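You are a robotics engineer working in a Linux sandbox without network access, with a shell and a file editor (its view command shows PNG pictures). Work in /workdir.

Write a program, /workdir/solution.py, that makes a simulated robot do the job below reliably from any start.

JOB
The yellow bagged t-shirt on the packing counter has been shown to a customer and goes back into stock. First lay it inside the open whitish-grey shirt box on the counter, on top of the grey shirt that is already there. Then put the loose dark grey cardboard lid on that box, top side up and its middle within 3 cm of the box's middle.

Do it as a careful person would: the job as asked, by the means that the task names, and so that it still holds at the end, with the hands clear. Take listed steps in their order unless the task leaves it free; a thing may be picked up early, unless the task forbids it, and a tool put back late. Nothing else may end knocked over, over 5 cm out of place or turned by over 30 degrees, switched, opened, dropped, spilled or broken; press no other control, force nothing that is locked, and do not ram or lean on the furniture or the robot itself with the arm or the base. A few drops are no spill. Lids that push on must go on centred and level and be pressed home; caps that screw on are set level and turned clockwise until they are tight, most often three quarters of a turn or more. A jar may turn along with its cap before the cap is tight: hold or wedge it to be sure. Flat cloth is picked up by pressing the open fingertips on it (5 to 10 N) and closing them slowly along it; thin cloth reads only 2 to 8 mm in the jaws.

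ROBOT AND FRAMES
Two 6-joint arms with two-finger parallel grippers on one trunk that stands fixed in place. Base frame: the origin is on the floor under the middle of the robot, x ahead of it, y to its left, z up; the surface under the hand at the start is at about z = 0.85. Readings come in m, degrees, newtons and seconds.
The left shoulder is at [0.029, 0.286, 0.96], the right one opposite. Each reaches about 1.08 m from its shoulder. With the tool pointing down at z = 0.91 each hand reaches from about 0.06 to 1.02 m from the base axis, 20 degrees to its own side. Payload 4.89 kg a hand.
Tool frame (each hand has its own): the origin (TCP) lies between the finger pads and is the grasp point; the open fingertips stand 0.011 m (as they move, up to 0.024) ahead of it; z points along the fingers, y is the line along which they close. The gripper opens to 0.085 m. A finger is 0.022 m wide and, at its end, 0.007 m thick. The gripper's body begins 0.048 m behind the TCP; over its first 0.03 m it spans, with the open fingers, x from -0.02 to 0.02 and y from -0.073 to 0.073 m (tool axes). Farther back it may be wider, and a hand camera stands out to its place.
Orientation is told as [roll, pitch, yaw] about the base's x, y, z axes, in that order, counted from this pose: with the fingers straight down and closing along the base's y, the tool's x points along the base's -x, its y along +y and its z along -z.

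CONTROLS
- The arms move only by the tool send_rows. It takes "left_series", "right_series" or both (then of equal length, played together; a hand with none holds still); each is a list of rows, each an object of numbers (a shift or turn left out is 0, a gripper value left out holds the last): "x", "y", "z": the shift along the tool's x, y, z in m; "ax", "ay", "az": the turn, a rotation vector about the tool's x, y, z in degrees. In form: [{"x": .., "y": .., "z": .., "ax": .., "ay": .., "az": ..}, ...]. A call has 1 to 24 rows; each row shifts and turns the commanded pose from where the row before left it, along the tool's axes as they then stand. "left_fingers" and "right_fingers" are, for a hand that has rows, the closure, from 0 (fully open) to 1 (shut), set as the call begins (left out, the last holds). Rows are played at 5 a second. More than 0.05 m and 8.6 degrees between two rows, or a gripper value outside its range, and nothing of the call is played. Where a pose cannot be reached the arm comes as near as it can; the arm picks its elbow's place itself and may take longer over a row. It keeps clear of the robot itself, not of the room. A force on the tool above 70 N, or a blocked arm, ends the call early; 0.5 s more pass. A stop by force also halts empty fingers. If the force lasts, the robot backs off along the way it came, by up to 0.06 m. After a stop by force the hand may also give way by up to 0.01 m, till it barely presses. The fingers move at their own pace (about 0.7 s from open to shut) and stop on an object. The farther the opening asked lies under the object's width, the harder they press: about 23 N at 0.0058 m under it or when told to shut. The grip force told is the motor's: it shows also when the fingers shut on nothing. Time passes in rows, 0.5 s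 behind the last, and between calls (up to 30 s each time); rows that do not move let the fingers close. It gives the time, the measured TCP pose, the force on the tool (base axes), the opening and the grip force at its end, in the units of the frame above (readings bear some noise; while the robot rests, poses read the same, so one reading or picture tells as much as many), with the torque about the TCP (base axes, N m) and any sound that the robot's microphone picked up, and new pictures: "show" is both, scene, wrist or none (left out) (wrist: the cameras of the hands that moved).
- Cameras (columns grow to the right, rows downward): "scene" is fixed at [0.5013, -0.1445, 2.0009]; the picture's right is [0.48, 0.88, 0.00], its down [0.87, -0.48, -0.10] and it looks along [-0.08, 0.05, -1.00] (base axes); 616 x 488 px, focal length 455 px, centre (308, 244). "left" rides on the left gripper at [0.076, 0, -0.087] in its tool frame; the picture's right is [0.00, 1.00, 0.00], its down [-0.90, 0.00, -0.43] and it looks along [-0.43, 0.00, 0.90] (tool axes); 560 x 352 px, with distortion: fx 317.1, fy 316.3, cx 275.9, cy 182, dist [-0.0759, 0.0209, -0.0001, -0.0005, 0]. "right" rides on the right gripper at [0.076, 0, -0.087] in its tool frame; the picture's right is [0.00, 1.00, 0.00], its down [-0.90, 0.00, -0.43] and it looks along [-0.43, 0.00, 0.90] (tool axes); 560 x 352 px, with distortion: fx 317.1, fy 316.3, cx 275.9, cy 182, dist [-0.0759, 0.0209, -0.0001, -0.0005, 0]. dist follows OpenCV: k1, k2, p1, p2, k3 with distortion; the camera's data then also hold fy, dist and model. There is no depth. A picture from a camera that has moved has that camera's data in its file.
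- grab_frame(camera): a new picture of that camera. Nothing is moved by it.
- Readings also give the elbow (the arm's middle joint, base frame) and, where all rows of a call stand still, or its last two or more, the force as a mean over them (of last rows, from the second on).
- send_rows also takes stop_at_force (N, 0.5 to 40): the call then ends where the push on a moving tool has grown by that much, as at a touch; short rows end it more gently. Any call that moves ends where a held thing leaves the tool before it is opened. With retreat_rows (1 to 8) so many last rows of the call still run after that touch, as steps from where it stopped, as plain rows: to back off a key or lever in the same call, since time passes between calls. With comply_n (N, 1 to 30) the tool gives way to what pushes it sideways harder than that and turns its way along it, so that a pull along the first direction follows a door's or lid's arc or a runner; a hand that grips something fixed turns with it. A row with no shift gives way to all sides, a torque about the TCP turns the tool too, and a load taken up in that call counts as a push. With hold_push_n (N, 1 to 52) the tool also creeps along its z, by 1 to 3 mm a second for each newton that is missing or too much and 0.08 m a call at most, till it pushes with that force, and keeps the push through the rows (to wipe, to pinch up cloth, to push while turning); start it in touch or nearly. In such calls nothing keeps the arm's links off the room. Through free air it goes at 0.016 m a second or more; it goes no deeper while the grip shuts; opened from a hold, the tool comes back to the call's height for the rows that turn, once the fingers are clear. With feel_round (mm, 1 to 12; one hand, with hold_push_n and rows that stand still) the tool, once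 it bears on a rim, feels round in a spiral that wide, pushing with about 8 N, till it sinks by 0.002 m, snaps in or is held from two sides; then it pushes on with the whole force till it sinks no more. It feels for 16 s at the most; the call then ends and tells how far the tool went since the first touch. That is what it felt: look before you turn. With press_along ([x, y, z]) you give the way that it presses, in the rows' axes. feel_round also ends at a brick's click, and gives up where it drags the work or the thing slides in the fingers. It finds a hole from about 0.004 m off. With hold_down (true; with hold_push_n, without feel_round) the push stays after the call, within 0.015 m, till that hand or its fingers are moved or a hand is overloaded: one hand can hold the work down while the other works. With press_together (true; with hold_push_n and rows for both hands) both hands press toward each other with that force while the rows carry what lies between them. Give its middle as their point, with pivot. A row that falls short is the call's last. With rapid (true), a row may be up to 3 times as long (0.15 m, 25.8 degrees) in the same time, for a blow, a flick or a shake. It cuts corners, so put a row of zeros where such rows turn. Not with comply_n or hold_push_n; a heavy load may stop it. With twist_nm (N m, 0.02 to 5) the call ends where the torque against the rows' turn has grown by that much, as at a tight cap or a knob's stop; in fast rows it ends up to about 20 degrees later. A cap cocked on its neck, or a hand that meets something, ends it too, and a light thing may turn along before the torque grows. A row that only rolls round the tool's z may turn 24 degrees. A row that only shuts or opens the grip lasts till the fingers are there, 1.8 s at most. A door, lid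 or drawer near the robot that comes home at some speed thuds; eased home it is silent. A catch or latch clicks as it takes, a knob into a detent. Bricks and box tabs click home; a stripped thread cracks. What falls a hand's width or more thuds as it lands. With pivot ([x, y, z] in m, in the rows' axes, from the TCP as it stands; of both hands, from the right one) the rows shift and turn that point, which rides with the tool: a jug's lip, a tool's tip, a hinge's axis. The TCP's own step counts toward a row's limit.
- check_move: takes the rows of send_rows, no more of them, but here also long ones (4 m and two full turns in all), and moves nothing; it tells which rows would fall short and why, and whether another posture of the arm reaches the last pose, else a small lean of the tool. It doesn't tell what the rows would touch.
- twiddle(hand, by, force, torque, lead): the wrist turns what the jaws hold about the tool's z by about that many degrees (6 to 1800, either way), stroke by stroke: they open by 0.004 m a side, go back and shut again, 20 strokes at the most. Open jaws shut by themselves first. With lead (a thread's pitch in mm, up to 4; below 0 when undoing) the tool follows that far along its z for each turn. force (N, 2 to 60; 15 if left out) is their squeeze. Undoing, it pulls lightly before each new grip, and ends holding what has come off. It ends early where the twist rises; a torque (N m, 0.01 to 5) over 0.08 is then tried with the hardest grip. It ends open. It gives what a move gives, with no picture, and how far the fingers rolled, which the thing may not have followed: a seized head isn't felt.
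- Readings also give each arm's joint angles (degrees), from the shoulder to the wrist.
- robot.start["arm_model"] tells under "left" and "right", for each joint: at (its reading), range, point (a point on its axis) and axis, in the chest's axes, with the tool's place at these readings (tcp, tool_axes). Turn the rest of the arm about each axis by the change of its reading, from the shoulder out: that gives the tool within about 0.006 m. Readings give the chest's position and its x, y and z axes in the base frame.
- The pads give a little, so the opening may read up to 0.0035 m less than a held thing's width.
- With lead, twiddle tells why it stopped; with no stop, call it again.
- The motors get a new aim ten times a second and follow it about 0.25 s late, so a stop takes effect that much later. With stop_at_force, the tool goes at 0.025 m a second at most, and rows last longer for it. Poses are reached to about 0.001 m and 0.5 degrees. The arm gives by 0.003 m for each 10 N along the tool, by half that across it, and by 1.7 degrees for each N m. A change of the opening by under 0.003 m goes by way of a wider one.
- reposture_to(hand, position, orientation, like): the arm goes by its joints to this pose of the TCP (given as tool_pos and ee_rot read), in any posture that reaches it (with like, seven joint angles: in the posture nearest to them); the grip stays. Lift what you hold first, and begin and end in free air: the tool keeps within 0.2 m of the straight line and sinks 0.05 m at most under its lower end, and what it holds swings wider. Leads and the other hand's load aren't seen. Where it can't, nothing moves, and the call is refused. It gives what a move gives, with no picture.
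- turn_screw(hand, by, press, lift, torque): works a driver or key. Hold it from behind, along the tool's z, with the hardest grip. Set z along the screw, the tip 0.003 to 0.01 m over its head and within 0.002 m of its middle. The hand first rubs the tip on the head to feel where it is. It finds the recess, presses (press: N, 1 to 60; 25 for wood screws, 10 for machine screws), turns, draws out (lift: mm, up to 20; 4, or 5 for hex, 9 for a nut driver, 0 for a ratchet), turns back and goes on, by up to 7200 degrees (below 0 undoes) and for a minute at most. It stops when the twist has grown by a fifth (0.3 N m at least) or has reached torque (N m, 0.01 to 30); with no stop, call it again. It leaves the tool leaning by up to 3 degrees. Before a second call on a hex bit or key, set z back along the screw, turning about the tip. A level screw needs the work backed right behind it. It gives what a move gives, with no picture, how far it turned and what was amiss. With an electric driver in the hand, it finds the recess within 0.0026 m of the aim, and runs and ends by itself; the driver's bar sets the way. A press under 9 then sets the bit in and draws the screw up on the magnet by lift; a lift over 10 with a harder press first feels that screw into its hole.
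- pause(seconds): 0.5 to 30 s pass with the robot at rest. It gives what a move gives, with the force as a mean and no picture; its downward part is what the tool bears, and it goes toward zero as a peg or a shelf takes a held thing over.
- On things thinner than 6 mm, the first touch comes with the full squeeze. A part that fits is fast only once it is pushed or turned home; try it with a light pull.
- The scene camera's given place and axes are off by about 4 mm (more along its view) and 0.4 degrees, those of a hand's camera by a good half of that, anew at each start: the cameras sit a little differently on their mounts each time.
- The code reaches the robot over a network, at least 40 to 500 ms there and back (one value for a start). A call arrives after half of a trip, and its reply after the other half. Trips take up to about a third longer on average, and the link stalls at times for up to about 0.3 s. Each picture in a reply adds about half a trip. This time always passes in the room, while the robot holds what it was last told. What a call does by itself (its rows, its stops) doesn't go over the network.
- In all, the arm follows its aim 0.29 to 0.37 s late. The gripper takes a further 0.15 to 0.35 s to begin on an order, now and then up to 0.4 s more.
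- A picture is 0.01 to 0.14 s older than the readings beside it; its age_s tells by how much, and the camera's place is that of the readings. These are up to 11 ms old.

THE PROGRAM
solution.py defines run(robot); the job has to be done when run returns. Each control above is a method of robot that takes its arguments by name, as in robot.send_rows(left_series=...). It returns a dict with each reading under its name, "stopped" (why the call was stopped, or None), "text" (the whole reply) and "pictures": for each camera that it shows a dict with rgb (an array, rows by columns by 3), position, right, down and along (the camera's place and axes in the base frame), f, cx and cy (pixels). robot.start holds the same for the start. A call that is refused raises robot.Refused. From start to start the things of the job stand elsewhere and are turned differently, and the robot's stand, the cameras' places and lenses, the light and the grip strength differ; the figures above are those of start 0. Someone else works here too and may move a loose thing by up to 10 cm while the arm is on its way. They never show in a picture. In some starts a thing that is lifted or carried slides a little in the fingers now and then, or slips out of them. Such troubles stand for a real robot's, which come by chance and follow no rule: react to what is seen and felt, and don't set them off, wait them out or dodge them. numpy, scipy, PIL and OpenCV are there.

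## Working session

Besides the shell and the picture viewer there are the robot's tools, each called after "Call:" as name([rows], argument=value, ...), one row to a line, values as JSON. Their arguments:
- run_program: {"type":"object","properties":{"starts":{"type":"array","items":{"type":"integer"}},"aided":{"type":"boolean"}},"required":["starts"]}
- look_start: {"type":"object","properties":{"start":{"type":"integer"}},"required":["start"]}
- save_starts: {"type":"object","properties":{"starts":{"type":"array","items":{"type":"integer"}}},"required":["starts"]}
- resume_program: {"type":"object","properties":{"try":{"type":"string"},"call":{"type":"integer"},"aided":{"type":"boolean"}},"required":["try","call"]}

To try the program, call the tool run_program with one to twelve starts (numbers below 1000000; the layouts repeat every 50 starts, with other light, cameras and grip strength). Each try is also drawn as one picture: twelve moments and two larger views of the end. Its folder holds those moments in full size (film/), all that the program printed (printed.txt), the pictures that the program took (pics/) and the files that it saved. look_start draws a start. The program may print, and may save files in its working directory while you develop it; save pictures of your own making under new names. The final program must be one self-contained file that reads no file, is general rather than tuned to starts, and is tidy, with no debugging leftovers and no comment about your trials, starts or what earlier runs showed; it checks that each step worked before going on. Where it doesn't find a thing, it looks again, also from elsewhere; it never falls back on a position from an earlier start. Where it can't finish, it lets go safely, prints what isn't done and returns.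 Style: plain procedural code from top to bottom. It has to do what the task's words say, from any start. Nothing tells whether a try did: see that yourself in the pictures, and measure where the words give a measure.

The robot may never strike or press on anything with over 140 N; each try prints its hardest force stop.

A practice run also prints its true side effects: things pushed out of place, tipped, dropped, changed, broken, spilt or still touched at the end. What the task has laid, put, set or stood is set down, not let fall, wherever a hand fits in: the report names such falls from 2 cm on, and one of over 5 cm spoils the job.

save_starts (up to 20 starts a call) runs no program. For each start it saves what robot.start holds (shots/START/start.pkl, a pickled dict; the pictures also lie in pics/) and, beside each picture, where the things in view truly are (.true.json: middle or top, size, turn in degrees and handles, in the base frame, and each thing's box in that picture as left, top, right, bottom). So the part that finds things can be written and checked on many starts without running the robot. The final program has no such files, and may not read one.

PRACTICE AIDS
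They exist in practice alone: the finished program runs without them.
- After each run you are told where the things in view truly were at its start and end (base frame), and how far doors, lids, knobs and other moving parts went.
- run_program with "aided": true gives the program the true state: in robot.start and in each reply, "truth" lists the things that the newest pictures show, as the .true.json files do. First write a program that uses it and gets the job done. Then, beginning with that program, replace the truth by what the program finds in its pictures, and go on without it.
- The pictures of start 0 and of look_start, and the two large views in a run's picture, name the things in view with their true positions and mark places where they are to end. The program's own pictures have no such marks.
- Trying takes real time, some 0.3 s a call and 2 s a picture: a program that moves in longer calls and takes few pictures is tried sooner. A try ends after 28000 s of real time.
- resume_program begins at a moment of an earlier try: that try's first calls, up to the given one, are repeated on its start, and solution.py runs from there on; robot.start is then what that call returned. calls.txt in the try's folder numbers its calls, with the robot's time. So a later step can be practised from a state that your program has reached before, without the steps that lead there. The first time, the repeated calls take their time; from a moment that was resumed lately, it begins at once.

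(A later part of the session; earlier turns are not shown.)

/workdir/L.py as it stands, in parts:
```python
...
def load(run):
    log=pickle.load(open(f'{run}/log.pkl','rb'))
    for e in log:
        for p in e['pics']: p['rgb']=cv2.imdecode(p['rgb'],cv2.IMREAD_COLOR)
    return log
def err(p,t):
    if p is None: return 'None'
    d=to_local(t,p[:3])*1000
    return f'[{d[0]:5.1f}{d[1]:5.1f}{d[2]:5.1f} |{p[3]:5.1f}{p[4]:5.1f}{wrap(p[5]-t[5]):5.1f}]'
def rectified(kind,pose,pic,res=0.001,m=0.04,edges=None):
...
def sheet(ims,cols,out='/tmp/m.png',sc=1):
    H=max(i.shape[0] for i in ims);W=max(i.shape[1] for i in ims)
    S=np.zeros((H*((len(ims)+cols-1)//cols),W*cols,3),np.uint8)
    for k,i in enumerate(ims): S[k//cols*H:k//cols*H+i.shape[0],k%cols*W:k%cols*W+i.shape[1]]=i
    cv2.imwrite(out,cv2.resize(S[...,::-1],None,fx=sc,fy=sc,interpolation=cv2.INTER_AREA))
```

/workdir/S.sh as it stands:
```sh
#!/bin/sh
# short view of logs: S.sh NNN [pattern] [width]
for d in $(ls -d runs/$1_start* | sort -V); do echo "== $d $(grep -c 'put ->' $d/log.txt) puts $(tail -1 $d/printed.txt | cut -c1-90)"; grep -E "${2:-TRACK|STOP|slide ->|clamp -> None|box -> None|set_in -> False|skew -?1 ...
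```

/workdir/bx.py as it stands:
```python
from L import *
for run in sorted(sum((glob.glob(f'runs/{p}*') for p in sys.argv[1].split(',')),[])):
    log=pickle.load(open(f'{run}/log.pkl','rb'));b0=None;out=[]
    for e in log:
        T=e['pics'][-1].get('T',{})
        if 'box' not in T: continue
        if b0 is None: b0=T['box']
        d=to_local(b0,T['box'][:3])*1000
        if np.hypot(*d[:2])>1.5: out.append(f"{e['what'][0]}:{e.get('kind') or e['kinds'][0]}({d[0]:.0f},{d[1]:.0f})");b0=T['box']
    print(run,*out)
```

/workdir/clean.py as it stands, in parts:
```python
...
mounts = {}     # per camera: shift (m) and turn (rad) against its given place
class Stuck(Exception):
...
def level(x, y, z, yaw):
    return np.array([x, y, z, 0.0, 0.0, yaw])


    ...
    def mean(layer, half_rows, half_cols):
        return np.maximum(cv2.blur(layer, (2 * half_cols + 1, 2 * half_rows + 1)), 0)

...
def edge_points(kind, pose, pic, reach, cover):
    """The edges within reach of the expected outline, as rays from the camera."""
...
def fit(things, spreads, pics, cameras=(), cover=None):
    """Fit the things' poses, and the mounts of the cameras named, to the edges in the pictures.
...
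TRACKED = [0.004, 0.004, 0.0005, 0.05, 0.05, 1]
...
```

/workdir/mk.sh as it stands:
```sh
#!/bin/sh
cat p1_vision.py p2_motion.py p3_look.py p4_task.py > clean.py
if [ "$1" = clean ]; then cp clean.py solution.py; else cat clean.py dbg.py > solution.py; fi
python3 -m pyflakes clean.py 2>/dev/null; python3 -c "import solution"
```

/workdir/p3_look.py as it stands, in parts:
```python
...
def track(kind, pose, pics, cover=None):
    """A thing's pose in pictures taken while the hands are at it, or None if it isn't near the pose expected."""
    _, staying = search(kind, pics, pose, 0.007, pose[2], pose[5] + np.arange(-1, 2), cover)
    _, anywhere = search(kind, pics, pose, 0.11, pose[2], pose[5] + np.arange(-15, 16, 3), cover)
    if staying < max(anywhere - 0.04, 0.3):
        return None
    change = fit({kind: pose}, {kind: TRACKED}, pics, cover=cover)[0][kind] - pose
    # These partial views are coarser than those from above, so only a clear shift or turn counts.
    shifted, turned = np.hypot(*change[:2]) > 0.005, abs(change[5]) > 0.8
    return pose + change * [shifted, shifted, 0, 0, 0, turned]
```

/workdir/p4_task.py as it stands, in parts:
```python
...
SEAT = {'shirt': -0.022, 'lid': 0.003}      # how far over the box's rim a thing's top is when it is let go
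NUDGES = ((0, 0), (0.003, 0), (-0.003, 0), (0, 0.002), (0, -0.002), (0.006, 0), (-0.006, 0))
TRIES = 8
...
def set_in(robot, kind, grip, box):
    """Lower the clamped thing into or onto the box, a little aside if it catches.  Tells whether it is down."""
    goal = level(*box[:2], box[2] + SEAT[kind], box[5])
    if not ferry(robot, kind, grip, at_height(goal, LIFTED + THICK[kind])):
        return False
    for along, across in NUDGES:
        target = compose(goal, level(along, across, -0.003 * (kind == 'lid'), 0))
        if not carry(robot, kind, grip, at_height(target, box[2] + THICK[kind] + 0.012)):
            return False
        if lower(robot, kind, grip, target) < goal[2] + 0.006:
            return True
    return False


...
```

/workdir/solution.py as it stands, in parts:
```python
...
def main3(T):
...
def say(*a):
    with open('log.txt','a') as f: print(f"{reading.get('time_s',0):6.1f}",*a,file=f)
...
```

Call:
run_program(starts=[330,331,333,334,336,337,338,300,339,326,321,302], aided=true)

```text
start 330: the program ran to its end; ended at 480 s after 187 calls; force stops 0; side effects: none; picture: runs/031_start330/film.png
truly, at the start (base frame, m): bagged t-shirt middle [0.636, 0.346, 0.863], turned -100.0 degrees; dark-lidded Brindleshaw shirt box top [0.641, 0.045, 0.853], turned -96.0 degrees; dark-lidded Brindleshaw shirt box lid middle [0.58, -0.27, 0.908], turned 90.0 degrees; dark-lidded Brindleshaw shirt box middle [0.641, 0.045, 0.892], turned -96.0 degrees; black-marked Brivenn t-shirt carton middle [0.58, -0.27, 0.886], turned 90.0 degrees; lid middle [0.9, 0.25, 1.06], turned -90.0 degrees; water bottle middle [0.9, 0.25, 0.956], turned -90.0 degrees; bagged t-shirt middle [0.641, 0.045, 0.867], turned -96.0 degrees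; tumbler middle [0.9, 0.37, 0.896], turned -90.0 degrees; cash box lid middle [0.841, -0.41, 0.913], turned to -0.0 degrees (shut 0.0, open 105.0)
truly, at the end (base frame, m): dark-lidded Brindleshaw shirt box lid middle [0.64, 0.045, 0.92], turned 84.0 degrees; dark-lidded Brindleshaw shirt box middle [0.641, 0.045, 0.892], turned -96.0 degrees; shop scale tare button middle [0.556, -0.81, 0.914], slid to -0.0 (shut 0.0, open 0.002)
truly, parts that move: cash box lid turns from 0 (shut) to 105 (open) degrees: -0 at the start, -0 to -0 on the way, -0 at the end; cash box key turns from 0 (shut) to 90 (open) degrees: 0 at the start, 0 to 0 on the way, 0 at the end; shop scale tare button slides from 0 (shut) to 2 (open) mm: -0 at the start, -0 to -0 on the way, -0 at the end
Done: the shirt is in the box and the lid is on.

start 331: the program ran to its end; ended at 288 s after 126 calls; force stops 0; side effects: none; picture: runs/031_start331/film.png
truly, at the start (base frame, m): bagged t-shirt middle [0.545, 0.237, 0.863], turned 111.0 degrees; dark-lidded Brindleshaw shirt box top [0.652, -0.04, 0.853], turned -86.0 degrees; dark-lidded Brindleshaw shirt box lid middle [0.58, -0.37, 0.908], turned 90.0 degrees; dark-lidded Brindleshaw shirt box middle [0.652, -0.04, 0.892], turned -86.0 degrees; black-marked Brivenn t-shirt carton middle [0.58, -0.37, 0.886], turned 90.0 degrees; bagged t-shirt middle [0.652, -0.04, 0.867], turned -86.0 degrees
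truly, at the end (base frame, m): dark-lidded Brindleshaw shirt box lid middle [0.652, -0.041, 0.92], turned 93.0 degrees; dark-lidded Brindleshaw shirt box middle [0.652, -0.041, 0.892], turned -86.0 degrees
truly, parts that move: cash box key turns from 0 (shut) to 90 (open) degrees: 0 at the start, 0 to 0 on the way, 0 at the end; cash box lid turns from 0 (shut) to 105 (open) degrees: -0 at the start, -0 to -0 on the way, -0 at the end; top packing counter drawer slides from 0 (shut) to 488 (open) mm: 0 at the start, 0 to 0 on the way, 0 at the end
Done: the shirt is in the box and the lid is on.

start 333: the program ran to its end; ended at 330 s after 131 calls; force stops 0; side effects: none; picture: runs/031_start333/film.png
truly, at the start (base frame, m): bagged t-shirt middle [0.663, 0.326, 0.863], turned 80.0 degrees; dark-lidded Brindleshaw shirt box top [0.685, 0.006, 0.853], turned -89.0 degrees; dark-lidded Brindleshaw shirt box lid middle [0.58, -0.32, 0.908], turned 90.0 degrees; dark-lidded Brindleshaw shirt box middle [0.685, 0.006, 0.892], turned -89.0 degrees; black-marked Brivenn t-shirt carton middle [0.58, -0.32, 0.886], turned 90.0 degrees; lid middle [0.9, 0.2, 1.06], turned -90.0 degrees; bagged t-shirt middle [0.685, 0.006, 0.867], turned -89.0 degrees; ink pad middle [0.816, -0.22, 0.858], turned -90.0 degrees
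truly, at the end (base frame, m): dark-lidded Brindleshaw shirt box lid middle [0.685, 0.004, 0.92], turned 90.0 degrees; dark-lidded Brindleshaw shirt box middle [0.685, 0.004, 0.892], turned -89.0 degrees
truly, parts that move: cash box key turns from 0 (shut) to 90 (open) degrees: 0 at the start, 0 to 0 on the way, 0 at the end; cash box lid turns from 0 (shut) to 105 (open) degrees: -0 at the start, -0 to -0 on the way, -0 at the end
Done: the shirt is in the box and the lid is on.

start 334: the program ran to its end; ended at 294 s after 136 calls; force stops 0; side effects: none; picture: runs/031_start334/film.png
truly, at the start (base frame, m): bagged t-shirt middle [0.563, 0.241, 0.863], turned 76.0 degrees; dark-lidded Brindleshaw shirt box top [0.591, -0.056, 0.853], turned 97.0 degrees; dark-lidded Brindleshaw shirt box lid middle [0.63, -0.37, 0.908], turned 90.0 degrees; dark-lidded Brindleshaw shirt box middle [0.591, -0.056, 0.892], turned 97.0 degrees; black-marked Brivenn t-shirt carton middle [0.63, -0.37, 0.886], turned 90.0 degrees; bagged t-shirt middle [0.591, -0.056, 0.867], turned 97.0 degrees; lid middle [0.95, 0.15, 1.06], turned -90.0 degrees
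truly, at the end (base frame, m): dark-lidded Brindleshaw shirt box lid middle [0.592, -0.057, 0.92], turned 98.0 degrees; dark-lidded Brindleshaw shirt box middle [0.591, -0.057, 0.892], turned 97.0 degrees
truly, parts that move: cash box key turns from 0 (shut) to 90 (open) degrees: 0 at the start, 0 to 0 on the way, 0 at the end; cash box lid turns from 0 (shut) to 105 (open) degrees: -0 at the start, -0 to -0 on the way, -0 at the end; top packing counter drawer slides from 0 (shut) to 488 (open) mm: 0 at the start, 0 to 0 on the way, 0 at the end
Done: the shirt is in the box and the lid is on.

start 336: the program ran to its end; ended at 338 s after 130 calls; force stops 0; side effects: none; picture: runs/031_start336/film.png
truly, at the start (base frame, m): bagged t-shirt middle [0.423, 0.333, 0.863], turned -176.0 degrees; dark-lidded Brindleshaw shirt box top [0.617, 0.014, 0.853], turned -96.0 degrees; dark-lidded Brindleshaw shirt box lid middle [0.53, -0.32, 0.908], turned 90.0 degrees; dark-lidded Brindleshaw shirt box middle [0.617, 0.014, 0.892], turned -96.0 degrees; black-marked Brivenn t-shirt carton middle [0.53, -0.32, 0.886], turned 90.0 degrees; cash box key middle [0.706, -0.459, 0.886], turned to 0.0 degrees (shut 0.0, open 90.0); ink pad middle [0.774, -0.22, 0.858], turned -90.0 degrees; cash box lid middle [0.791, -0.46, 0.913], turned to -0.0 degrees (shut 0.0, open 105.0); cash box middle [0.79, -0.46, 0.88], turned 90.0 degrees; bagged t-shirt middle [0.617, 0.014, 0.867], turned -96.0 degrees; lid middle [0.85, 0.2, 1.06], turned -90.0 degrees
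truly, at the end (base frame, m): dark-lidded Brindleshaw shirt box lid middle [0.615, 0.014, 0.92], turned 84.0 degrees; dark-lidded Brindleshaw shirt box middle [0.617, 0.014, 0.892], turned -96.0 degrees; shop scale tare button middle [0.507, -0.86, 0.914], slid to -0.0 (shut 0.0, open 0.002); handkerchief middle [0.529, 0.682, 0.863]; tabletop ironing board middle [0.53, 0.68, 0.856], turned 90.0 degrees
truly, parts that move: cash box key turns from 0 (shut) to 90 (open) degrees: 0 at the start, 0 to 0 on the way, 0 at the end; cash box lid turns from 0 (shut) to 105 (open) degrees: -0 at the start, -0 to -0 on the way, -0 at the end; top packing counter drawer slides from 0 (shut) to 488 (open) mm: 0 at the start, 0 to 0 on the way, 0 at the end; shop scale tare button slides from 0 (shut) to 2 (open) mm: -0 at the start, -0 to -0 on the way, -0 at the end
Done: the shirt is in the box and the lid is on.

start 337: the program ran to its end; ended at 370 s after 156 calls; force stops 0; side effects: none; picture: runs/031_start337/film.png
truly, at the start (base frame, m): bagged t-shirt middle [0.672, 0.244, 0.863], turned 97.0 degrees; dark-lidded Brindleshaw shirt box top [0.671, -0.061, 0.853], turned 80.0 degrees; dark-lidded Brindleshaw shirt box lid middle [0.63, -0.37, 0.908], turned 90.0 degrees; dark-lidded Brindleshaw shirt box middle [0.671, -0.061, 0.892], turned 80.0 degrees; black-marked Brivenn t-shirt carton middle [0.63, -0.37, 0.886], turned 90.0 degrees; bagged t-shirt middle [0.671, -0.061, 0.867], turned 80.0 degrees; ink pad middle [0.852, -0.27, 0.858], turned -90.0 degrees; cash box key middle [0.806, -0.509, 0.886], turned to 0.0 degrees (shut 0.0, open 90.0)
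truly, at the end (base frame, m): dark-lidded Brindleshaw shirt box lid middle [0.668, -0.062, 0.92], turned 79.0 degrees; dark-lidded Brindleshaw shirt box middle [0.67, -0.062, 0.892], turned 80.0 degrees
truly, parts that move: cash box key turns from 0 (shut) to 90 (open) degrees: 0 at the start, 0 to 0 on the way, 0 at the end; cash box lid turns from 0 (shut) to 105 (open) degrees: -0 at the start, -0 to -0 on the way, -0 at the end; top packing counter drawer slides from 0 (shut) to 488 (open) mm: 0 at the start, 0 to 0 on the way, 0 at the end
Done: the shirt is in the box and the lid is on.

start 338: the program ran to its end; ended at 289 s after 133 calls; force stops 0; side effects: none; picture: runs/031_start338/film.png
truly, at the start (base frame, m): bagged t-shirt middle [0.564, 0.373, 0.863], turned 94.0 degrees; dark-lidded Brindleshaw shirt box top [0.558, 0.057, 0.853], turned 69.0 degrees; dark-lidded Brindleshaw shirt box lid middle [0.53, -0.32, 0.908], turned 90.0 degrees; dark-lidded Brindleshaw shirt box middle [0.558, 0.057, 0.892], turned 69.0 degrees; lid middle [0.85, 0.2, 1.06], turned -90.0 degrees; black-marked Brivenn t-shirt carton middle [0.53, -0.32, 0.886], turned 90.0 degrees; tumbler middle [0.85, 0.32, 0.896], turned -90.0 degrees; bagged t-shirt middle [0.558, 0.057, 0.867], turned 69.0 degrees; pen pot middle [0.86, 0.46, 0.899], turned -90.0 degrees; ink pad middle [0.743, -0.22, 0.858], turned -90.0 degrees; water bottle middle [0.85, 0.2, 0.956], turned -90.0 degrees; iron cord middle [0.874, 0.574, 0.901]; handkerchief middle [0.529, 0.682, 0.863]; tabletop ironing board middle [0.53, 0.68, 0.856], turned 90.0 degrees; tape dispenser middle [0.86, -0.02, 0.886], turned -90.0 degrees
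truly, at the end (base frame, m): dark-lidded Brindleshaw shirt box lid middle [0.558, 0.057, 0.92], turned 69.0 degrees; dark-lidded Brindleshaw shirt box middle [0.558, 0.057, 0.892], turned 69.0 degrees; shop scale tare button middle [0.506, -0.86, 0.914], slid to -0.0 (shut 0.0, open 0.002); handkerchief middle [0.529, 0.682, 0.863]; tabletop ironing board middle [0.53, 0.68, 0.856], turned 90.0 degrees
truly, parts that move: cash box lid turns from 0 (shut) to 105 (open) degrees: -0 at the start, -0 to -0 on the way, -0 at the end; cash box key turns from 0 (shut) to 90 (open) degrees: 0 at the start, 0 to 0 on the way, 0 at the end; top packing counter drawer slides from 0 (shut) to 488 (open) mm: 0 at the start, 0 to 0 on the way, 0 at the end; shop scale tare button slides from 0 (shut) to 2 (open) mm: -0 at the start, -0 to -0 on the way, -0 at the end
Done: the shirt is in the box and the lid is on.

start 300: the program ran to its end; ended at 442 s after 209 calls; force stops 0; side effects: none; picture: runs/031_start300/film.png
truly, at the start (base frame, m): bagged t-shirt middle [0.451, 0.286, 0.863], turned 89.0 degrees; dark-lidded Brindleshaw shirt box top [0.442, -0.024, 0.853], turned -2.0 degrees; dark-lidded Brindleshaw shirt box lid middle [0.53, -0.37, 0.908], turned 90.0 degrees; dark-lidded Brindleshaw shirt box middle [0.442, -0.024, 0.892], turned -2.0 degrees; black-marked Brivenn t-shirt carton middle [0.53, -0.37, 0.886], turned 90.0 degrees; bagged t-shirt middle [0.442, -0.024, 0.867], turned -2.0 degrees; water bottle middle [0.85, 0.15, 0.956], turned -90.0 degrees; tumbler middle [0.85, 0.27, 0.896], turned -90.0 degrees
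truly, at the end (base frame, m): dark-lidded Brindleshaw shirt box lid middle [0.44, -0.03, 0.92], turned 179.0 degrees; dark-lidded Brindleshaw shirt box middle [0.441, -0.028, 0.892], turned -1.0 degrees; handkerchief middle [0.529, 0.632, 0.863]; tabletop ironing board middle [0.53, 0.63, 0.856], turned 90.0 degrees
truly, parts that move: cash box key turns from 0 (shut) to 90 (open) degrees: 0 at the start, 0 to 0 on the way, 0 at the end; cash box lid turns from 0 (shut) to 105 (open) degrees: -0 at the start, -0 to -0 on the way, -0 at the end; top packing counter drawer slides from 0 (shut) to 488 (open) mm: 0 at the start, 0 to 0 on the way, 0 at the end
Done: the shirt is in the box and the lid is on.

start 339: the program ran to its end; ended at 401 s after 167 calls; force stops 0; side effects: none; picture: runs/031_start339/film.png
truly, at the start (base frame, m): bagged t-shirt middle [0.674, 0.363, 0.863], turned 92.0 degrees; dark-lidded Brindleshaw shirt box top [0.53, 0.012, 0.853], turned 23.0 degrees; dark-lidded Brindleshaw shirt box lid middle [0.58, -0.32, 0.908], turned 90.0 degrees; dark-lidded Brindleshaw shirt box middle [0.53, 0.012, 0.892], turned 23.0 degrees; bagged t-shirt middle [0.53, 0.012, 0.867], turned 23.0 degrees; lid middle [0.9, 0.2, 1.06], turned -90.0 degrees; water bottle middle [0.9, 0.2, 0.956], turned -90.0 degrees
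truly, at the end (base frame, m): dark-lidded Brindleshaw shirt box lid middle [0.53, 0.01, 0.92], turned 23.0 degrees; dark-lidded Brindleshaw shirt box middle [0.53, 0.011, 0.892], turned 23.0 degrees
truly, parts that move: cash box key turns from 0 (shut) to 90 (open) degrees: 0 at the start, 0 to 0 on the way, 0 at the end; cash box lid turns from 0 (shut) to 105 (open) degrees: -0 at the start, -0 to -0 on the way, -0 at the end; iron heat dial turns from 0 (shut) to 270 (open) degrees: 0 at the start, 0 to 0 on the way, 0 at the end; top packing counter drawer slides from 0 (shut) to 488 (open) mm: 0 at the start, 0 to 0 on the way, 0 at the end
Done: the shirt is in the box and the lid is on.

start 326: the program ran to its end; ended at 408 s after 160 calls; force stops 0; side effects: none; picture: runs/031_start326/film.png
truly, at the start (base frame, m): bagged t-shirt middle [0.643, 0.273, 0.863], turned 152.0 degrees; dark-lidded Brindleshaw shirt box top [0.58, -0.039, 0.853], turned 90.0 degrees; dark-lidded Brindleshaw shirt box lid middle [0.53, -0.32, 0.908], turned 90.0 degrees; dark-lidded Brindleshaw shirt box middle [0.58, -0.039, 0.892], turned 90.0 degrees; bagged t-shirt middle [0.58, -0.039, 0.867], turned 90.0 degrees; lid middle [0.85, 0.2, 1.06], turned -90.0 degrees; water bottle middle [0.85, 0.2, 0.956], turned -90.0 degrees; ink pad middle [0.81, -0.259, 0.858], turned -90.0 degrees; cash box key middle [0.706, -0.459, 0.886], turned to 0.0 degrees (shut 0.0, open 90.0); cash box lid middle [0.791, -0.46, 0.913], turned to -0.0 degrees (shut 0.0, open 105.0); tumbler middle [0.85, 0.32, 0.896], turned -90.0 degrees; cash box middle [0.79, -0.46, 0.88], turned 90.0 degrees; tape dispenser middle [0.86, -0.02, 0.886], turned -90.0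 degrees
truly, at the end (base frame, m): dark-lidded Brindleshaw shirt box lid middle [0.58, -0.039, 0.92], turned 90.0 degrees; dark-lidded Brindleshaw shirt box middle [0.58, -0.039, 0.892], turned 90.0 degrees; shop scale tare button middle [0.506, -0.86, 0.914], slid to -0.0 (shut 0.0, open 0.002); handkerchief middle [0.529, 0.682, 0.863]; tabletop ironing board middle [0.53, 0.68, 0.856], turned 90.0 degrees
truly, parts that move: cash box key turns from 0 (shut) to 90 (open) degrees: 0 at the start, 0 to 0 on the way, 0 at the end; cash box lid turns from 0 (shut) to 105 (open) degrees: -0 at the start, -0 to -0 on the way, -0 at the end; shop scale tare button slides from 0 (shut) to 2 (open) mm: -0 at the start, -0 to -0 on the way, -0 at the end
Done: the shirt is in the box and the lid is on.

start 321: the program ran to its end; ended at 364 s after 162 calls; force stops 0; side effects: none; picture: runs/031_start321/film.png
truly, at the start (base frame, m): bagged t-shirt middle [0.733, 0.275, 0.863], turned 105.0 degrees; dark-lidded Brindleshaw shirt box top [0.607, -0.051, 0.853], turned -83.0 degrees; dark-lidded Brindleshaw shirt box lid middle [0.63, -0.32, 0.908], turned 90.0 degrees; dark-lidded Brindleshaw shirt box middle [0.607, -0.051, 0.892], turned -83.0 degrees; bagged t-shirt middle [0.607, -0.051, 0.867], turned -83.0 degrees; black-marked Brivenn t-shirt carton middle [0.63, -0.32, 0.886], turned 90.0 degrees; lid middle [0.95, 0.2, 1.06], turned -90.0 degrees
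truly, at the end (base frame, m): dark-lidded Brindleshaw shirt box lid middle [0.609, -0.051, 0.92], turned 97.0 degrees; dark-lidded Brindleshaw shirt box middle [0.607, -0.051, 0.892], turned -83.0 degrees
truly, parts that move: cash box key turns from 0 (shut) to 90 (open) degrees: 0 at the start, 0 to 0 on the way, 0 at the end; cash box lid turns from 0 (shut) to 105 (open) degrees: -0 at the start, -0 to -0 on the way, -0 at the end; top packing counter drawer slides from 0 (shut) to 488 (open) mm: 0 at the start, 0 to 0 on the way, 0 at the end
Done: the shirt is in the box and the lid is on.

start 302: the program ran to its end; ended at 358 s after 134 calls; force stops 0; side effects: none; picture: runs/031_start302/film.png
truly, at the start (base frame, m): bagged t-shirt middle [0.432, 0.356, 0.863], turned -4.0 degrees; dark-lidded Brindleshaw shirt box top [0.537, 0.052, 0.853], turned -86.0 degrees; dark-lidded Brindleshaw shirt box lid middle [0.53, -0.27, 0.908], turned 90.0 degrees; dark-lidded Brindleshaw shirt box middle [0.537, 0.052, 0.892], turned -86.0 degrees; black-marked Brivenn t-shirt carton middle [0.53, -0.27, 0.886], turned 90.0 degrees; lid middle [0.85, 0.25, 1.06], turned -90.0 degrees; ink pad middle [0.76, -0.17, 0.858], turned -90.0 degrees; bagged t-shirt middle [0.537, 0.052, 0.867], turned -86.0 degrees; cash box key middle [0.706, -0.409, 0.886], turned to 0.0 degrees (shut 0.0, open 90.0); cash box lid middle [0.791, -0.41, 0.913], turned to -0.0 degrees (shut 0.0, open 105.0); water bottle middle [0.85, 0.25, 0.956], turned -90.0 degrees; tumbler middle [0.85, 0.37, 0.896], turned -90.0 degrees; cash box middle [0.79, -0.41, 0.88], turned 90.0 degrees
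truly, at the end (base frame, m): dark-lidded Brindleshaw shirt box lid middle [0.536, 0.052, 0.92], turned 94.0 degrees; dark-lidded Brindleshaw shirt box middle [0.537, 0.052, 0.892], turned -86.0 degrees; shop scale tare button middle [0.506, -0.81, 0.914], slid to -0.0 (shut 0.0, open 0.002); handkerchief middle [0.529, 0.732, 0.863]
truly, parts that move: cash box key turns from 0 (shut) to 90 (open) degrees: 0 at the start, 0 to 0 on the way, 0 at the end; cash box lid turns from 0 (shut) to 105 (open) degrees: -0 at the start, -0 to -0 on the way, -0 at the end; top packing counter drawer slides from 0 (shut) to 488 (open) mm: 0 at the start, 0 to 0 on the way, 0 at the end; shop scale tare button slides from 0 (shut) to 2 (open) mm: -0 at the start, -0 to -0 on the way, -0 at the end
Done: the shirt is in the box and the lid is on.
```

```bash
cd /workdir; ./S.sh 031 "TRACK|STOP|clamp -> None|box -> None|set_in -> False" 130 | sed 's/Done: the.*//' | grep -v " 2 puts" ; python3 bx.py 031 | grep "("; grep -v "^ *[0-9.]* *\. " runs/031_start300/log.txt | grep -E "SURVEY|track|lower|plan" | cut -c1-170
```

```text
== runs/031_start300 3 puts 
 207.8 TRACK shirt shifted shirt[-1.2 0.3 -0.4 | 0.3 0.2 -1.9 tilt0][0. 0. 0.]
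 348.5 TRACK lid shifted lid[0.9 0.3 -1.0 | 0.1 -0.0 -2.6 tilt0][0. 0. 0.]
 348.5 TRACK box shifted box[1.0 1.3 0.5 | -0.1 -0.0 -1.2 tilt0][0. 0. 0.]
 407.2 STOP stopped in row 5 (left hand): the held thing left the tool;  {'left': '0.3490 -0.0265 0.9538 -10.9 0.3 89.7', 'right':
== runs/031_start321 3 puts 
== runs/031_start326 3 puts 
== runs/031_start330 4 puts 
  96.3 clamp -> None F -0.2 1.8 half 0.0981
 241.7 TRACK lid shifted lid[-0.6 -0.0 -1.4 | -0.2 -0.0 -0.4 tilt1][0. 0. 0.]
 276.5 TRACK lid shifted lid[2.5 -0.4 -1.0 | 0.0 -0.0 0.3 tilt0][0. 0. 0.]
== runs/031_start337 3 puts 
  92.0 clamp -> None F -0.0 0.2 half 0.0972
== runs/031_start339 3 puts 
runs/031_start300 s:lid(-4,1)
runs/031_start333 s:lid(-0,-2)
  55.3 SURVEY 8 lid[1.4 -0.3 -2.6 | -0.0 0.0 0.0 tilt0] box[1.0 0.9 0.9 | -0.0 0.0 -0.1 tilt0] shirt[-0.7 0.5 -0.1 | 0.0 0.0 0.0 tilt0]
  55.3 plan_grip -> 0.4503 0.3065 0.8759 0.0 0.0 -1.0 skew 0 F -0.3 0.6 half 0.5153
  95.9 track shirt[-0.7 0.5 -0.1 | 0.0 0.0 0.0 tilt0]
 152.8 SURVEY 8 lid[1.5 -0.6 -2.8 | -0.0 0.0 -0.0 tilt0] box[1.1 1.0 0.4 | -0.0 0.1 -0.1 tilt0] shirt[-1.2 0.4 -0.3 | 0.0 0.0 -0.0 tilt0]
 152.8 plan_grip -> 0.4508 0.3065 0.8757 0.0 0.0 -1.0 skew 0 F 0.9 0.2 half 0.5276
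 189.6 track shirt[-1.2 0.4 -0.0 | 0.0 0.0 -0.0 tilt0]
 207.8 track shirt[-1.2 0.3 -0.4 | 0.3 0.2 -0.4 tilt0]
 207.8 track box[1.1 1.0 0.4 | -0.0 0.1 -0.1 tilt0]
 234.8 lower -> 0.9127475330752053 F 14.6 -1.2 half 0.0876
 294.3 SURVEY 9 lid[1.5 -0.4 -2.5 | -0.0 0.0 -0.1 tilt0] box[1.0 1.3 0.5 | -0.1 -0.0 -0.3 tilt0] shirt[-1.7 0.3 2.3 | -0.0 -0.0 -0.2 tilt0]
 294.3 plan_grip -> 0.5315 -0.3704 0.9225 -0.0 0.0 -0.1 skew 0 F 0.0 -0.2 half 0.3698
 330.5 track lid[1.5 -0.4 0.4 | -0.0 0.0 -0.1 tilt0]
 348.5 track lid[0.9 0.3 -1.0 | 0.1 -0.0 -0.4 tilt0]
 348.5 track box[1.0 1.3 0.5 | -0.1 -0.0 -0.3 tilt0]
 361.7 lower -> 0.9656136140323412 F 13.6 16.7 half 0.1173
 367.3 lower -> 0.9645781157480953 F 13.9 18.1 half 0.1172
 372.8 lower -> 0.9645298971047455 F 14.6 12.8 half 0.1170
 378.5 lower -> 0.9650007561124336 F 14.1 6.6 half 0.1171
 385.0 lower -> 0.9636194757352995 F 13.2 18.0 half 0.1170
 390.8 lower -> 0.9640904277243871 F 14.8 5.4 half 0.1171
 405.8 lower -> 0.937864749890349 F 15.7 5.0 half 0.1171
 434.4 SURVEY 4 lid[1.1 1.1 1.2 | 0.0 -0.0 0.4 tilt0]
```

```bash
cd /workdir && cat > ty.py <<'E'
import glob,re,sys,numpy as np
R={}
pat=r'(shirt|lid|box)\[(\S+) (\S+) (\S+) \| \S+ \S+ (\S+) '
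for d in sorted(glob.glob('runs/02[6-9]*')+glob.glob('runs/03*')):
    try: L=open(d+'/log.txt').read().split('\n')
    except: continue
    cur=None;stage='low'
    for l in L:
        if ' SURVEY' in l: stage='low';cur=None
        if ' clamp -> ' in l: stage='held'
        m=re.match(r'\s*\S+ track '+pat,l)
        if m: cur=m;continue
        if 'MOVED' in l: cur=None
        m=re.match(r'\s*\S+   fit '+pat,l)
        if m and cur:
            R.setdefault((m[1],stage),[]).append(([float(cur[k]) for k in(2,3,5)],[float(m[k]) for k in(2,3,5)],d[5:]));cur=None
for k,v in R.items():
    a=np.array([x[0] for x in v]);b=np.array([x[1] for x in v])
    print(k,len(v),'prior rms',np.sqrt((a**2).mean(0)).round(2),'max',abs(a).max(0),'| fit rms',np.sqrt((b**2).mean(0)).round(2),'max',abs(b).max(0))
    print('   dyaw>0.8:',[(x[2],x[0][2],x[1][2]) for x in v if abs(x[0][2]-x[1][2])>0.75])
    print('   dxy>4:',[(x[2],x[0][:2],x[1][:2]) for x in v if np.hypot(x[0][0]-x[1][0],x[0][1]-x[1][1])>4])
E
python3 ty.py
```

```text
('shirt', 'low') 105 prior rms [1.08 0.89 0.26] max [2.8 2.4 0.7] | fit rms [1.26 0.87 0.32] max [3.7 2.8 0.8]
   dyaw>0.8: []
   dxy>4: []
('shirt', 'held') 75 prior rms [1.04 0.34 0.34] max [2.4 0.6 1.1] | fit rms [1.51 0.81 0.48] max [4.8 2.4 1.9]
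   dyaw>0.8: [('026_start139', -1.1, -0.3), ('030_start223', -0.2, 0.6), ('031_start300', -0.4, -1.9)]
   dxy>4: [('027_start78', [-1.5, 0.3], [2.9, 1.3]), ('029_start217', [0.7, -0.3], [-4.0, -0.0]), ('031_start300', [-1.2, 0.3], [1.8, -2.4])]
('box', 'held') 147 prior rms [0.6  4.77 0.26] max [ 1.8 20.7  0.6] | fit rms [1.02 5.21 0.4 ] max [ 4.9 23.4  1.3]
   dyaw>0.8: [('027_start150', -0.5, -1.3), ('031_start300', -0.3, -1.2)]
   dxy>4: [('026_start100', [-0.3, -17.5], [0.2, -22.4]), ('030_start260', [-0.4, -1.0], [-4.9, -0.6])]
('lid', 'low') 82 prior rms [1.01 1.   0.29] max [3.5 2.2 0.6] | fit rms [1.45 1.24 0.28] max [4.9 3.8 0.8]
   dyaw>0.8: []
   dxy>4: [('027_start150', [0.5, -0.2], [-4.2, 0.3]), ('028_start101', [0.9, -0.4], [-3.1, -0.0])]
('lid', 'held') 76 prior rms [1.13 0.31 0.51] max [2.9 0.8 1.2] | fit rms [1.46 1.19 0.54] max [5.5 3.4 2.6]
   dyaw>0.8: [('026_start100', 0.7, -0.7), ('026_start100', 0.4, -0.4), ('027_start182', 0.2, -1.0), ('027_start50', 0.8, -0.2), ('027_start89', 0.6, -0.4), ('029_start213', 0.6, -0.3), ('029_start215', 1.0, 0.2), ('030_start222', 0.6, -0.3), ('030_start226', 0.1, -1.0), ('031_start300', -0.4, -2.6), ('031_start334', 0.5, -0.4), ('031_start336', 1.1, 0.3)]
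   dxy>4: [('026_start126', [2.9, 0.6], [-1.9, -0.6]), ('028_start182', [-1.5, -0.2], [-5.5, 1.8])]
```

```bash
cd /workdir && cat > /tmp/c.py <<'E'
import sys;sys.path.insert(0,'/workdir')
from L import *
log=load('runs/031_start300')
e=[e for e in log if e['what']=='track' and e['kind']=='lid'][-1]
mounts.update(e['mounts']);T=e['pics'][-1]['T']['lid']
print(err(e['pose'],T),err(e['got'],T),{k:np.round(v,4) for k,v in mounts.items()})
ims=[]
for p in e['pics']:
    ed=edge_points('lid',e['pose'],p,0.012,None)
    ims.append(rectified('lid',T,p,edges=ed))
    print(p['name'],err(fit({'lid':e['pose']},{'lid':TRACKED},[p])[0]['lid'],T))
sheet(ims,3)
E
python3 /tmp/c.py
```

```text
[  0.9  0.3 -1.0 |  0.1 -0.0 -0.4] [  0.9  0.3 -1.0 |  0.1 -0.0 -2.6] {'scene': array([ 0.0035,  0.0035,  0.0029,  0.0019, -0.0002,  0.007 ]), 'left': array([ 0.0006,  0.0012, -0.0016,  0.0012, -0.0017, -0.0038]), 'right': array([ 0.0039,  0.0008,  0.0047,  0.0035, -0.0042, -0.0003])}
scene [  2.1 -2.4 -1.0 |  0.1 -0.0 -1.9]
left [  1.0  2.3 -1.0 |  0.1 -0.0 -1.4]
right [  1.0  5.0 -1.0 |  0.1 -0.1 -0.9]
```

View /tmp/m.png

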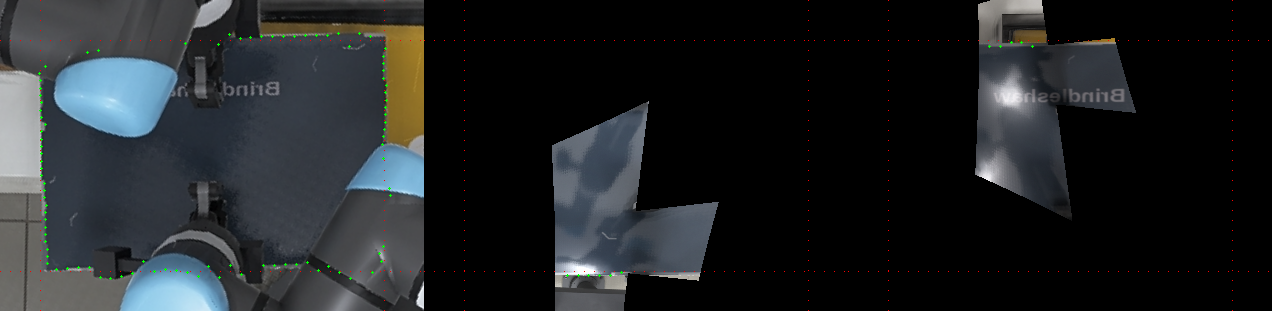

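```bash
cd /workdir && cat > /tmp/c.py <<'E'
import sys;sys.path.insert(0,'/workdir')
from L import *
log=load('runs/031_start300')
for e in log:
    if e['what']=='track':
        print(e['kind'],'prior',np.round(e['pose'],4),'got yaw',round(e['got'][5],2))
        for p in e['pics']:
            print('    ',p['name'],p.get('age_s'),[(t['centre'],t['yaw'],t['tilt']) for t in p['truth'] if 'centre' in t and ((e['kind']=='lid' and t['name'].endswith('shirt box lid')) or (e['kind']=='box' and t['name'].endswith('shirt box')) or (e['kind']=='shirt' and t['name']=='bagged t-shirt' and t['size'][0]<.19))])
E
python3 /tmp/c.py; awk '$1>335 && $1<362' runs/031_start300/log.txt | grep " \. " | cut -c1-150
```

```text
shirt prior [ 0.4503  0.2865  0.8759  0.0154  0.0048 -0.9863] got yaw -0.99
     scene 0.061 [([0.451, 0.286, 0.863], 89.0, 0)]
     left 0.027 [([0.451, 0.286, 0.863], 89.0, 0)]
shirt prior [ 0.4508  0.3065  0.876   0.0018  0.0039 -1.0081] got yaw -1.01
     scene 0.117 [([0.452, 0.306, 0.863], 89.0, 0)]
     left 0.04 [([0.452, 0.306, 0.863], 89.0, 0)]
     right 0.041 [([0.452, 0.306, 0.863], 89.0, 0)]
shirt prior [ 0.3666 -0.1451  1.0256  0.2697  0.2    87.5819] got yaw 86.06
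     scene 0.118 [([0.367, -0.144, 1.013], 178.0, 0)]
     left 0.018 [([0.367, -0.144, 1.013], 178.0, 0)]
     right 0.019 [([0.367, -0.144, 1.013], 178.0, 0)]
box prior [ 4.41100e-01 -2.29000e-02  9.34900e-01 -6.60000e-03  1.20200e-01
  8.79267e+01] got yaw 87.93
     scene 0.118 [([0.442, -0.024, 0.892], -2.0, 0)]
     left 0.018 [([0.442, -0.024, 0.892], -2.0, 0)]
     right 0.019 [([0.442, -0.024, 0.892], -2.0, 0)]
lid prior [ 0.5315 -0.3704  0.9254 -0.0028  0.0316 -0.0518] got yaw -0.05
     scene 0.073 [([0.53, -0.37, 0.908], 90.0, 0)]
     left 0.03 [([0.53, -0.37, 0.908], 90.0, 0)]
     right 0.044 [([0.53, -0.37, 0.908], 90.0, 0)]
lid prior [ 3.65700e-01 -1.45100e-01  1.02500e+00  6.11000e-02 -5.00000e-02
  8.75849e+01] got yaw 85.36
     scene 0.071 [([0.366, -0.146, 1.009], 178.0, 0)]
     left 0.018 [([0.366, -0.146, 1.009], 178.0, 0)]
     right 0.042 [([0.366, -0.146, 1.009], 178.0, 0)]
box prior [ 4.40700e-01 -2.29000e-02  9.35000e-01 -5.69000e-02 -4.30000e-03
  8.77499e+01] got yaw 86.85
     scene 0.071 [([0.442, -0.024, 0.892], -2.0, 0)]
     left 0.018 [([0.442, -0.024, 0.892], -2.0, 0)]
     right 0.042 [([0.442, -0.024, 0.892], -2.0, 0)]
 336.3     . 0.5314 -0.3706 0.9170 -0.4 0.2 -0.1 F 6.2 0.8 half 0.1173 dz -1.5 lean 11.8 11.7 [-0.8  3.  -2.9] [ 1.5 -2.3  0.8]
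 338.3     . 0.5322 -0.3704 0.9175 -0.5 -0.1 -0.0 F 15.5 -0.8 half 0.1169 dz -2.1 lean 11.0 11.2 [-0.1  5.1 -2.8] [ 2.4 -4.7  1.5]
 339.8     . 0.5326 -0.3699 0.9899 -0.1 0.1 -0.4 F 14.8 -0.6 half 0.1172 dz -0.6 lean 10.6 11.7 [ 1.1  5.9 -4.3] [ 2.  -4.6  0.4]
 340.9     . 0.5205 -0.3713 1.0068 0.2 0.1 0.1 F 16.0 -1.1 half 0.1170 dz 0.7 lean 10.5 11.8 [ 0.6  4.7 -3.3] [ 1.9 -5.2  0.7]
 346.4     . 0.3664 -0.1449 1.0061 -0.4 -0.2 87.7 F 12.7 -1.5 half 0.1170 dz -1.7 lean 11.1 11.6 [-4.7  0.4 -4.1] [6.3 1.  1.5]
 347.4     . 0.3658 -0.1446 1.0169 -0.0 -0.1 87.8 F 12.0 -2.4 half 0.1171 dz -0.1 lean 10.5 12.2 [-4.8  0.2 -4.3] [6.6 0.7 1.3]
 348.5     . 0.3657 -0.1444 1.0171 0.1 -0.1 87.6 F 12.4 0.2 half 0.1171 dz 0.2 lean 10.5 12.2 [-4.9  0.8 -4. ] [6.5 0.7 1.3]
 351.7     . 0.3657 -0.1443 1.0172 0.1 -0.1 87.7 F 11.5 0.0 half 0.1171 dz 0.3 lean 10.5 12.2 [-4.9  0.8 -3.8] [6.5 0.8 1.2]
 352.8     . 0.3653 -0.1448 1.0171 -0.2 -0.1 87.6 F 14.7 -1.9 half 0.1171 dz -1.0 lean 10.4 12.0 [-6.8  0.3 -4.5] [7.5 0.3 1.8]
 355.2     . 0.4413 -0.0229 0.9913 0.6 0.1 88.8 F 16.0 -1.1 half 0.1172 dz 2.3 lean 9.9 12.0 [-6.   0.1 -3.2] [ 7.7 -0.9  0.7]
 356.1     . 0.4405 -0.0217 0.9730 0.0 -0.1 89.0 F 15.8 -1.2 half 0.1171 dz 0.0 lean 10.9 11.7 [-6.3  0.8 -3.2] [ 7.8 -0.6  0.7]
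 357.0     . 0.4411 -0.0217 0.9697 -0.2 -0.1 89.0 F 14.9 -0.5 half 0.1170 dz -0.8 lean 10.9 11.7 [-5.7  1.1 -3.9] [ 8.2 -0.3  0.8]
 357.9     . 0.4403 -0.0217 0.9677 -0.3 -0.1 89.2 F 15.5 -0.2 half 0.1171 dz -1.1 lean 10.9 11.7 [-6.5  1.  -3.5] [7.6 0.3 1.7]
 358.9     . 0.4408 -0.0224 0.9640 -0.4 0.0 89.3 F 15.8 0.4 half 0.1169 dz -1.5 lean 10.9 11.7 [-6.1  0.4 -4. ] [7.7 0.  2. ]
 359.8     . 0.4408 -0.0227 0.9611 0.2 0.1 89.2 F 14.5 -0.8 half 0.1170 dz 1.0 lean 10.4 12.3 [-6.   0.1 -3.2] [ 8.1 -0.3  1.5]
 360.7     . 0.4403 -0.0222 0.9596 -0.1 0.1 89.0 F 15.6 4.8 half 0.1169 dz -0.3 lean 10.3 12.0 [-6.3  0.5 -2.2] [ 7.4 -0.3  3.4]
 361.7     . 0.4403 -0.0222 0.9578 -0.2 0.1 89.3 F 13.6 16.7 half 0.1173 dz -0.6 lean 10.2 11.8 [-6.5  0.2  0.4] [7.5 0.1 6.2]
```

```bash
cd /workdir && cat > /tmp/c.py <<'E'
import sys;sys.path.insert(0,'/workdir')
from L import *
log=load('runs/031_start300')
for e in log:
    mounts.update(e['mounts']);p=e['pics'][0]
    ks=e['kinds'] if e['what']=='survey' else [e['kind']]
    print(e['what'],np.round(p['position'],3),*[k+err(fit({k:p['T'][k]},{k:[.01,.01,.0005,.05,.05,5]},[p],cover=e.get('cover'))[0][k],p['T'][k]) for k in ks if k in p['T']])
e=log[0];mounts.update(e['mounts']);p=e['pics'][0]
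e2=[e for e in log if e['what']=='track'][-1]
sheet([rectified(k,p['T'][k],p) for k in('box','lid')]+[rectified('box',e2['pics'][0]['T']['box'],e2['pics'][0])],3)
E
python3 /tmp/c.py
```

```text
survey [ 0.28  -0.037  1.992] lid[  1.3  1.1  0.3 |  0.0 -0.0 -0.4] box[  0.7 -7.4  0.4 |  0.0 -0.0 -0.8] shirt[ -1.1  0.1  0.1 |  0.0 -0.0 -0.5]
track [ 0.28  -0.037  1.992] shirt[ -0.9 -0.5 -0.0 |  0.0 -0.0 -0.6]
survey [ 0.28  -0.037  1.992] lid[  1.3  1.1  0.3 |  0.0 -0.0 -0.4] box[  0.7 -7.4  0.4 |  0.0 -0.0 -0.8] shirt[ -1.4 -0.1  0.2 |  0.0 -0.0 -0.4]
track [ 0.28  -0.037  1.992] shirt[ -1.2 -0.1  0.1 |  0.0 -0.0 -0.4]
track [ 0.28  -0.037  1.992] shirt[  1.6 -4.1  0.1 | -0.0 -0.0 -1.0]
track [ 0.28  -0.037  1.992] box[  1.7  5.4  0.0 |  0.0  0.0 -0.5]
survey [ 0.28  -0.037  1.992] lid[  1.4  1.1  0.3 |  0.0 -0.0 -0.5] box[  0.8 -7.3  0.6 |  0.0 -0.0 -0.9] shirt[ -1.5  8.3  0.6 |  0.0  0.0 -1.0]
track [ 0.28  -0.037  1.992] lid[  1.3  1.2  0.3 |  0.0 -0.0 -0.4]
track [ 0.28  -0.037  1.992] lid[  2.4 -2.2 -0.0 | -0.0  0.0 -2.0]
track [ 0.28  -0.037  1.992] box[  1.6 -6.6 -0.0 | -0.0 -0.0 -1.0]
survey [ 0.28  -0.037  1.992] lid[  1.3 -4.7  0.5 | -0.0 -0.0  0.2]
```

View /tmp/m.png

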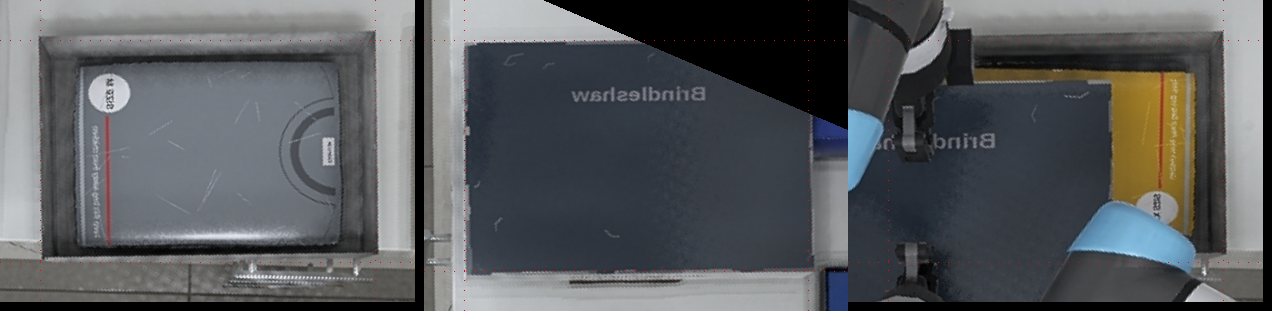

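```bash
cd /workdir && cat > /tmp/c.py <<'E'
import sys;sys.path.insert(0,'/workdir')
from L import *
import json,collections
log=pickle.load(open('runs/031_start300/log.pkl','rb'))
p=log[0]['pics'][0];print({k:v for k,v in p.items() if k not in('rgb','truth','T')})
C=collections.Counter()
for d in sorted(glob.glob('runs/03*')+glob.glob('runs/02[6-9]*')):
    log=pickle.load(open(d+'/log.pkl','rb'))
    for p in log[0]['pics'][:2]: C[(p['name']=='scene',p.get('model'),'dist' in p,tuple(sorted(set(p)-{'rgb','truth','T','name','opening','position','right','down','along','f','cx','cy'})))]+=1
print(C)
E
python3 /tmp/c.py; ls runs/031_start300/pics | head -3; cat runs/031_start300/pics/000_scene.json
```

```text
{'position': array([ 0.2805, -0.0371,  1.9915]), 'right': array([ 0.4501, -0.893 ,  0.    ]), 'down': array([-0.8869, -0.447 , -0.1165]), 'along': array([ 0.1041,  0.0525, -0.9932]), 'f': 634.3, 'cx': 308.0, 'cy': 244.0, 'age_s': 0.113, 'name': 'scene'}
Counter({(True, None, False, ('age_s',)): 70, (False, 'radial', True, ('age_s', 'dist', 'fy', 'model')): 70})
000_left.json
000_left.png
000_right.json
{"position": [0.2805, -0.0371, 1.9915], "right": [0.4501, -0.893, 0.0], "down": [-0.8869, -0.447, -0.1165], "along": [0.1041, 0.0525, -0.9932], "f": 634.3, "cx": 308.0, "cy": 244.0, "age_s": 0.059}
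```

```bash
cd /workdir && python3 - <<'E'
def edit(f,*pairs):
    s=open(f).read()
    for a,b in pairs:
        assert s.count(a)==1,a
        s=s.replace(a,b)
    open(f,'w').write(s)
edit('p3_look.py',("abs(change[5]) > 0.8","abs(change[5]) > 2.5"))
edit('p4_task.py',("NUDGES = ((0, 0), (0.003, 0), (-0.003, 0), (0, 0.002), (0, -0.002), (0.006, 0), (-0.006, 0))",
"""# What is tried in turn if a thing catches on the box: a shift along it, a shift across it, a turn.
NUDGES = ((0, 0, 0), (0.003, 0, 0), (-0.003, 0, 0), (0, 0.002, 0), (0, -0.002, 0), (0, 0, 1.5), (0, 0, -1.5),
          (0.006, 0, 0), (-0.006, 0, 0))"""),
("for along, across in NUDGES:","for along, across, turn in NUDGES:"),
("level(along, across, -0.003 * (kind == 'lid'), 0)","level(along, across, -0.003 * (kind == 'lid'), turn)"))
E
./mk.sh
for d in runs/02[6-9]* runs/03*; do n=$(grep -c "lower ->" $d/log.txt); [ $n -gt 2 ] && echo -n "${d#runs/}:$n "; done; echo; cat fault.py
```

```text
026_start100:86 030_start226:3 031_start300:8 

# ---- fault injection (dev only)
FAULTS = {(0.52,0.423):('lid','aside'),(0.636,0.346):('lid','way'),(0.562,0.341):('shirt','way'),(0.563,0.241):('shirt','boxmoved'),
          (0.564,0.373):('lid','boxmoved')}
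FS = {}
_set_in = set_in
def set_in(robot, kind, grip, box):
    if FS.get('f') == (kind, 'aside'):
        say('FAULT', FS.pop('f'))
        spread_hands(robot, 0.012)
        return carry(robot, kind, grip, compose(clamp_frame(), grip))
    return _set_in(robot, kind, grip, box)
_look = look_at_box
def look_at_box(robot, kind, grip, skew, box):
    if FS.get('f') == (kind, 'way'):
        say('FAULT', FS.pop('f'))
        here = compose(clamp_frame(), grip)
        ferry(robot, kind, grip, level(*(0.65 * here + 0.35 * box)[:2], LIFTED + THICK[kind], here[5]))
        spread_hands(robot, 0.012)
    if FS.get('f') == (kind, 'boxmoved'):
        say('FAULT', FS.pop('f'))
        box = box + ([0.03, 0.02, 0, 0, 0, 0] if kind == 'shirt' else [-0.015, 0.0, 0, 0, 0, 0])
    return _look(robot, kind, grip, skew, box)
_run2 = run
def run(robot):
    c = main3(robot.start['truth'])['shirt']['centre']
    for k, f in FAULTS.items():
        if np.hypot(k[0] - c[0], k[1] - c[1]) < 0.002: FS['f'] = f
    _run2(robot)
```

```bash
cd /workdir && cat > fault2.py <<'E'


# ---- fault injection (dev only): wrong belief about the box's yaw
FAULTS = {(0.545,0.237):('lid',2.0),(0.563,0.241):('lid',-2.2),(0.564,0.373):('shirt',2.2),(0.562,0.341):('lid',4.0)}
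FS = {}
_look = look_at_box
def look_at_box(robot, kind, grip, skew, box):
    if FS.get('f', [0])[0] == kind:
        f = FS.pop('f'); say('FAULT', f)
        box = box + [0, 0, 0, 0, 0, f[1]]
    return _look(robot, kind, grip, skew, box)
_run2 = run
def run(robot):
    c = main3(robot.start['truth'])['shirt']['centre']
    for k, f in FAULTS.items():
        if np.hypot(k[0] - c[0], k[1] - c[1]) < 0.002: FS['f'] = f
    _run2(robot)
E
./mk.sh; cat fault2.py >> solution.py; python3 -c "import solution"
```

```text
(no output)
```

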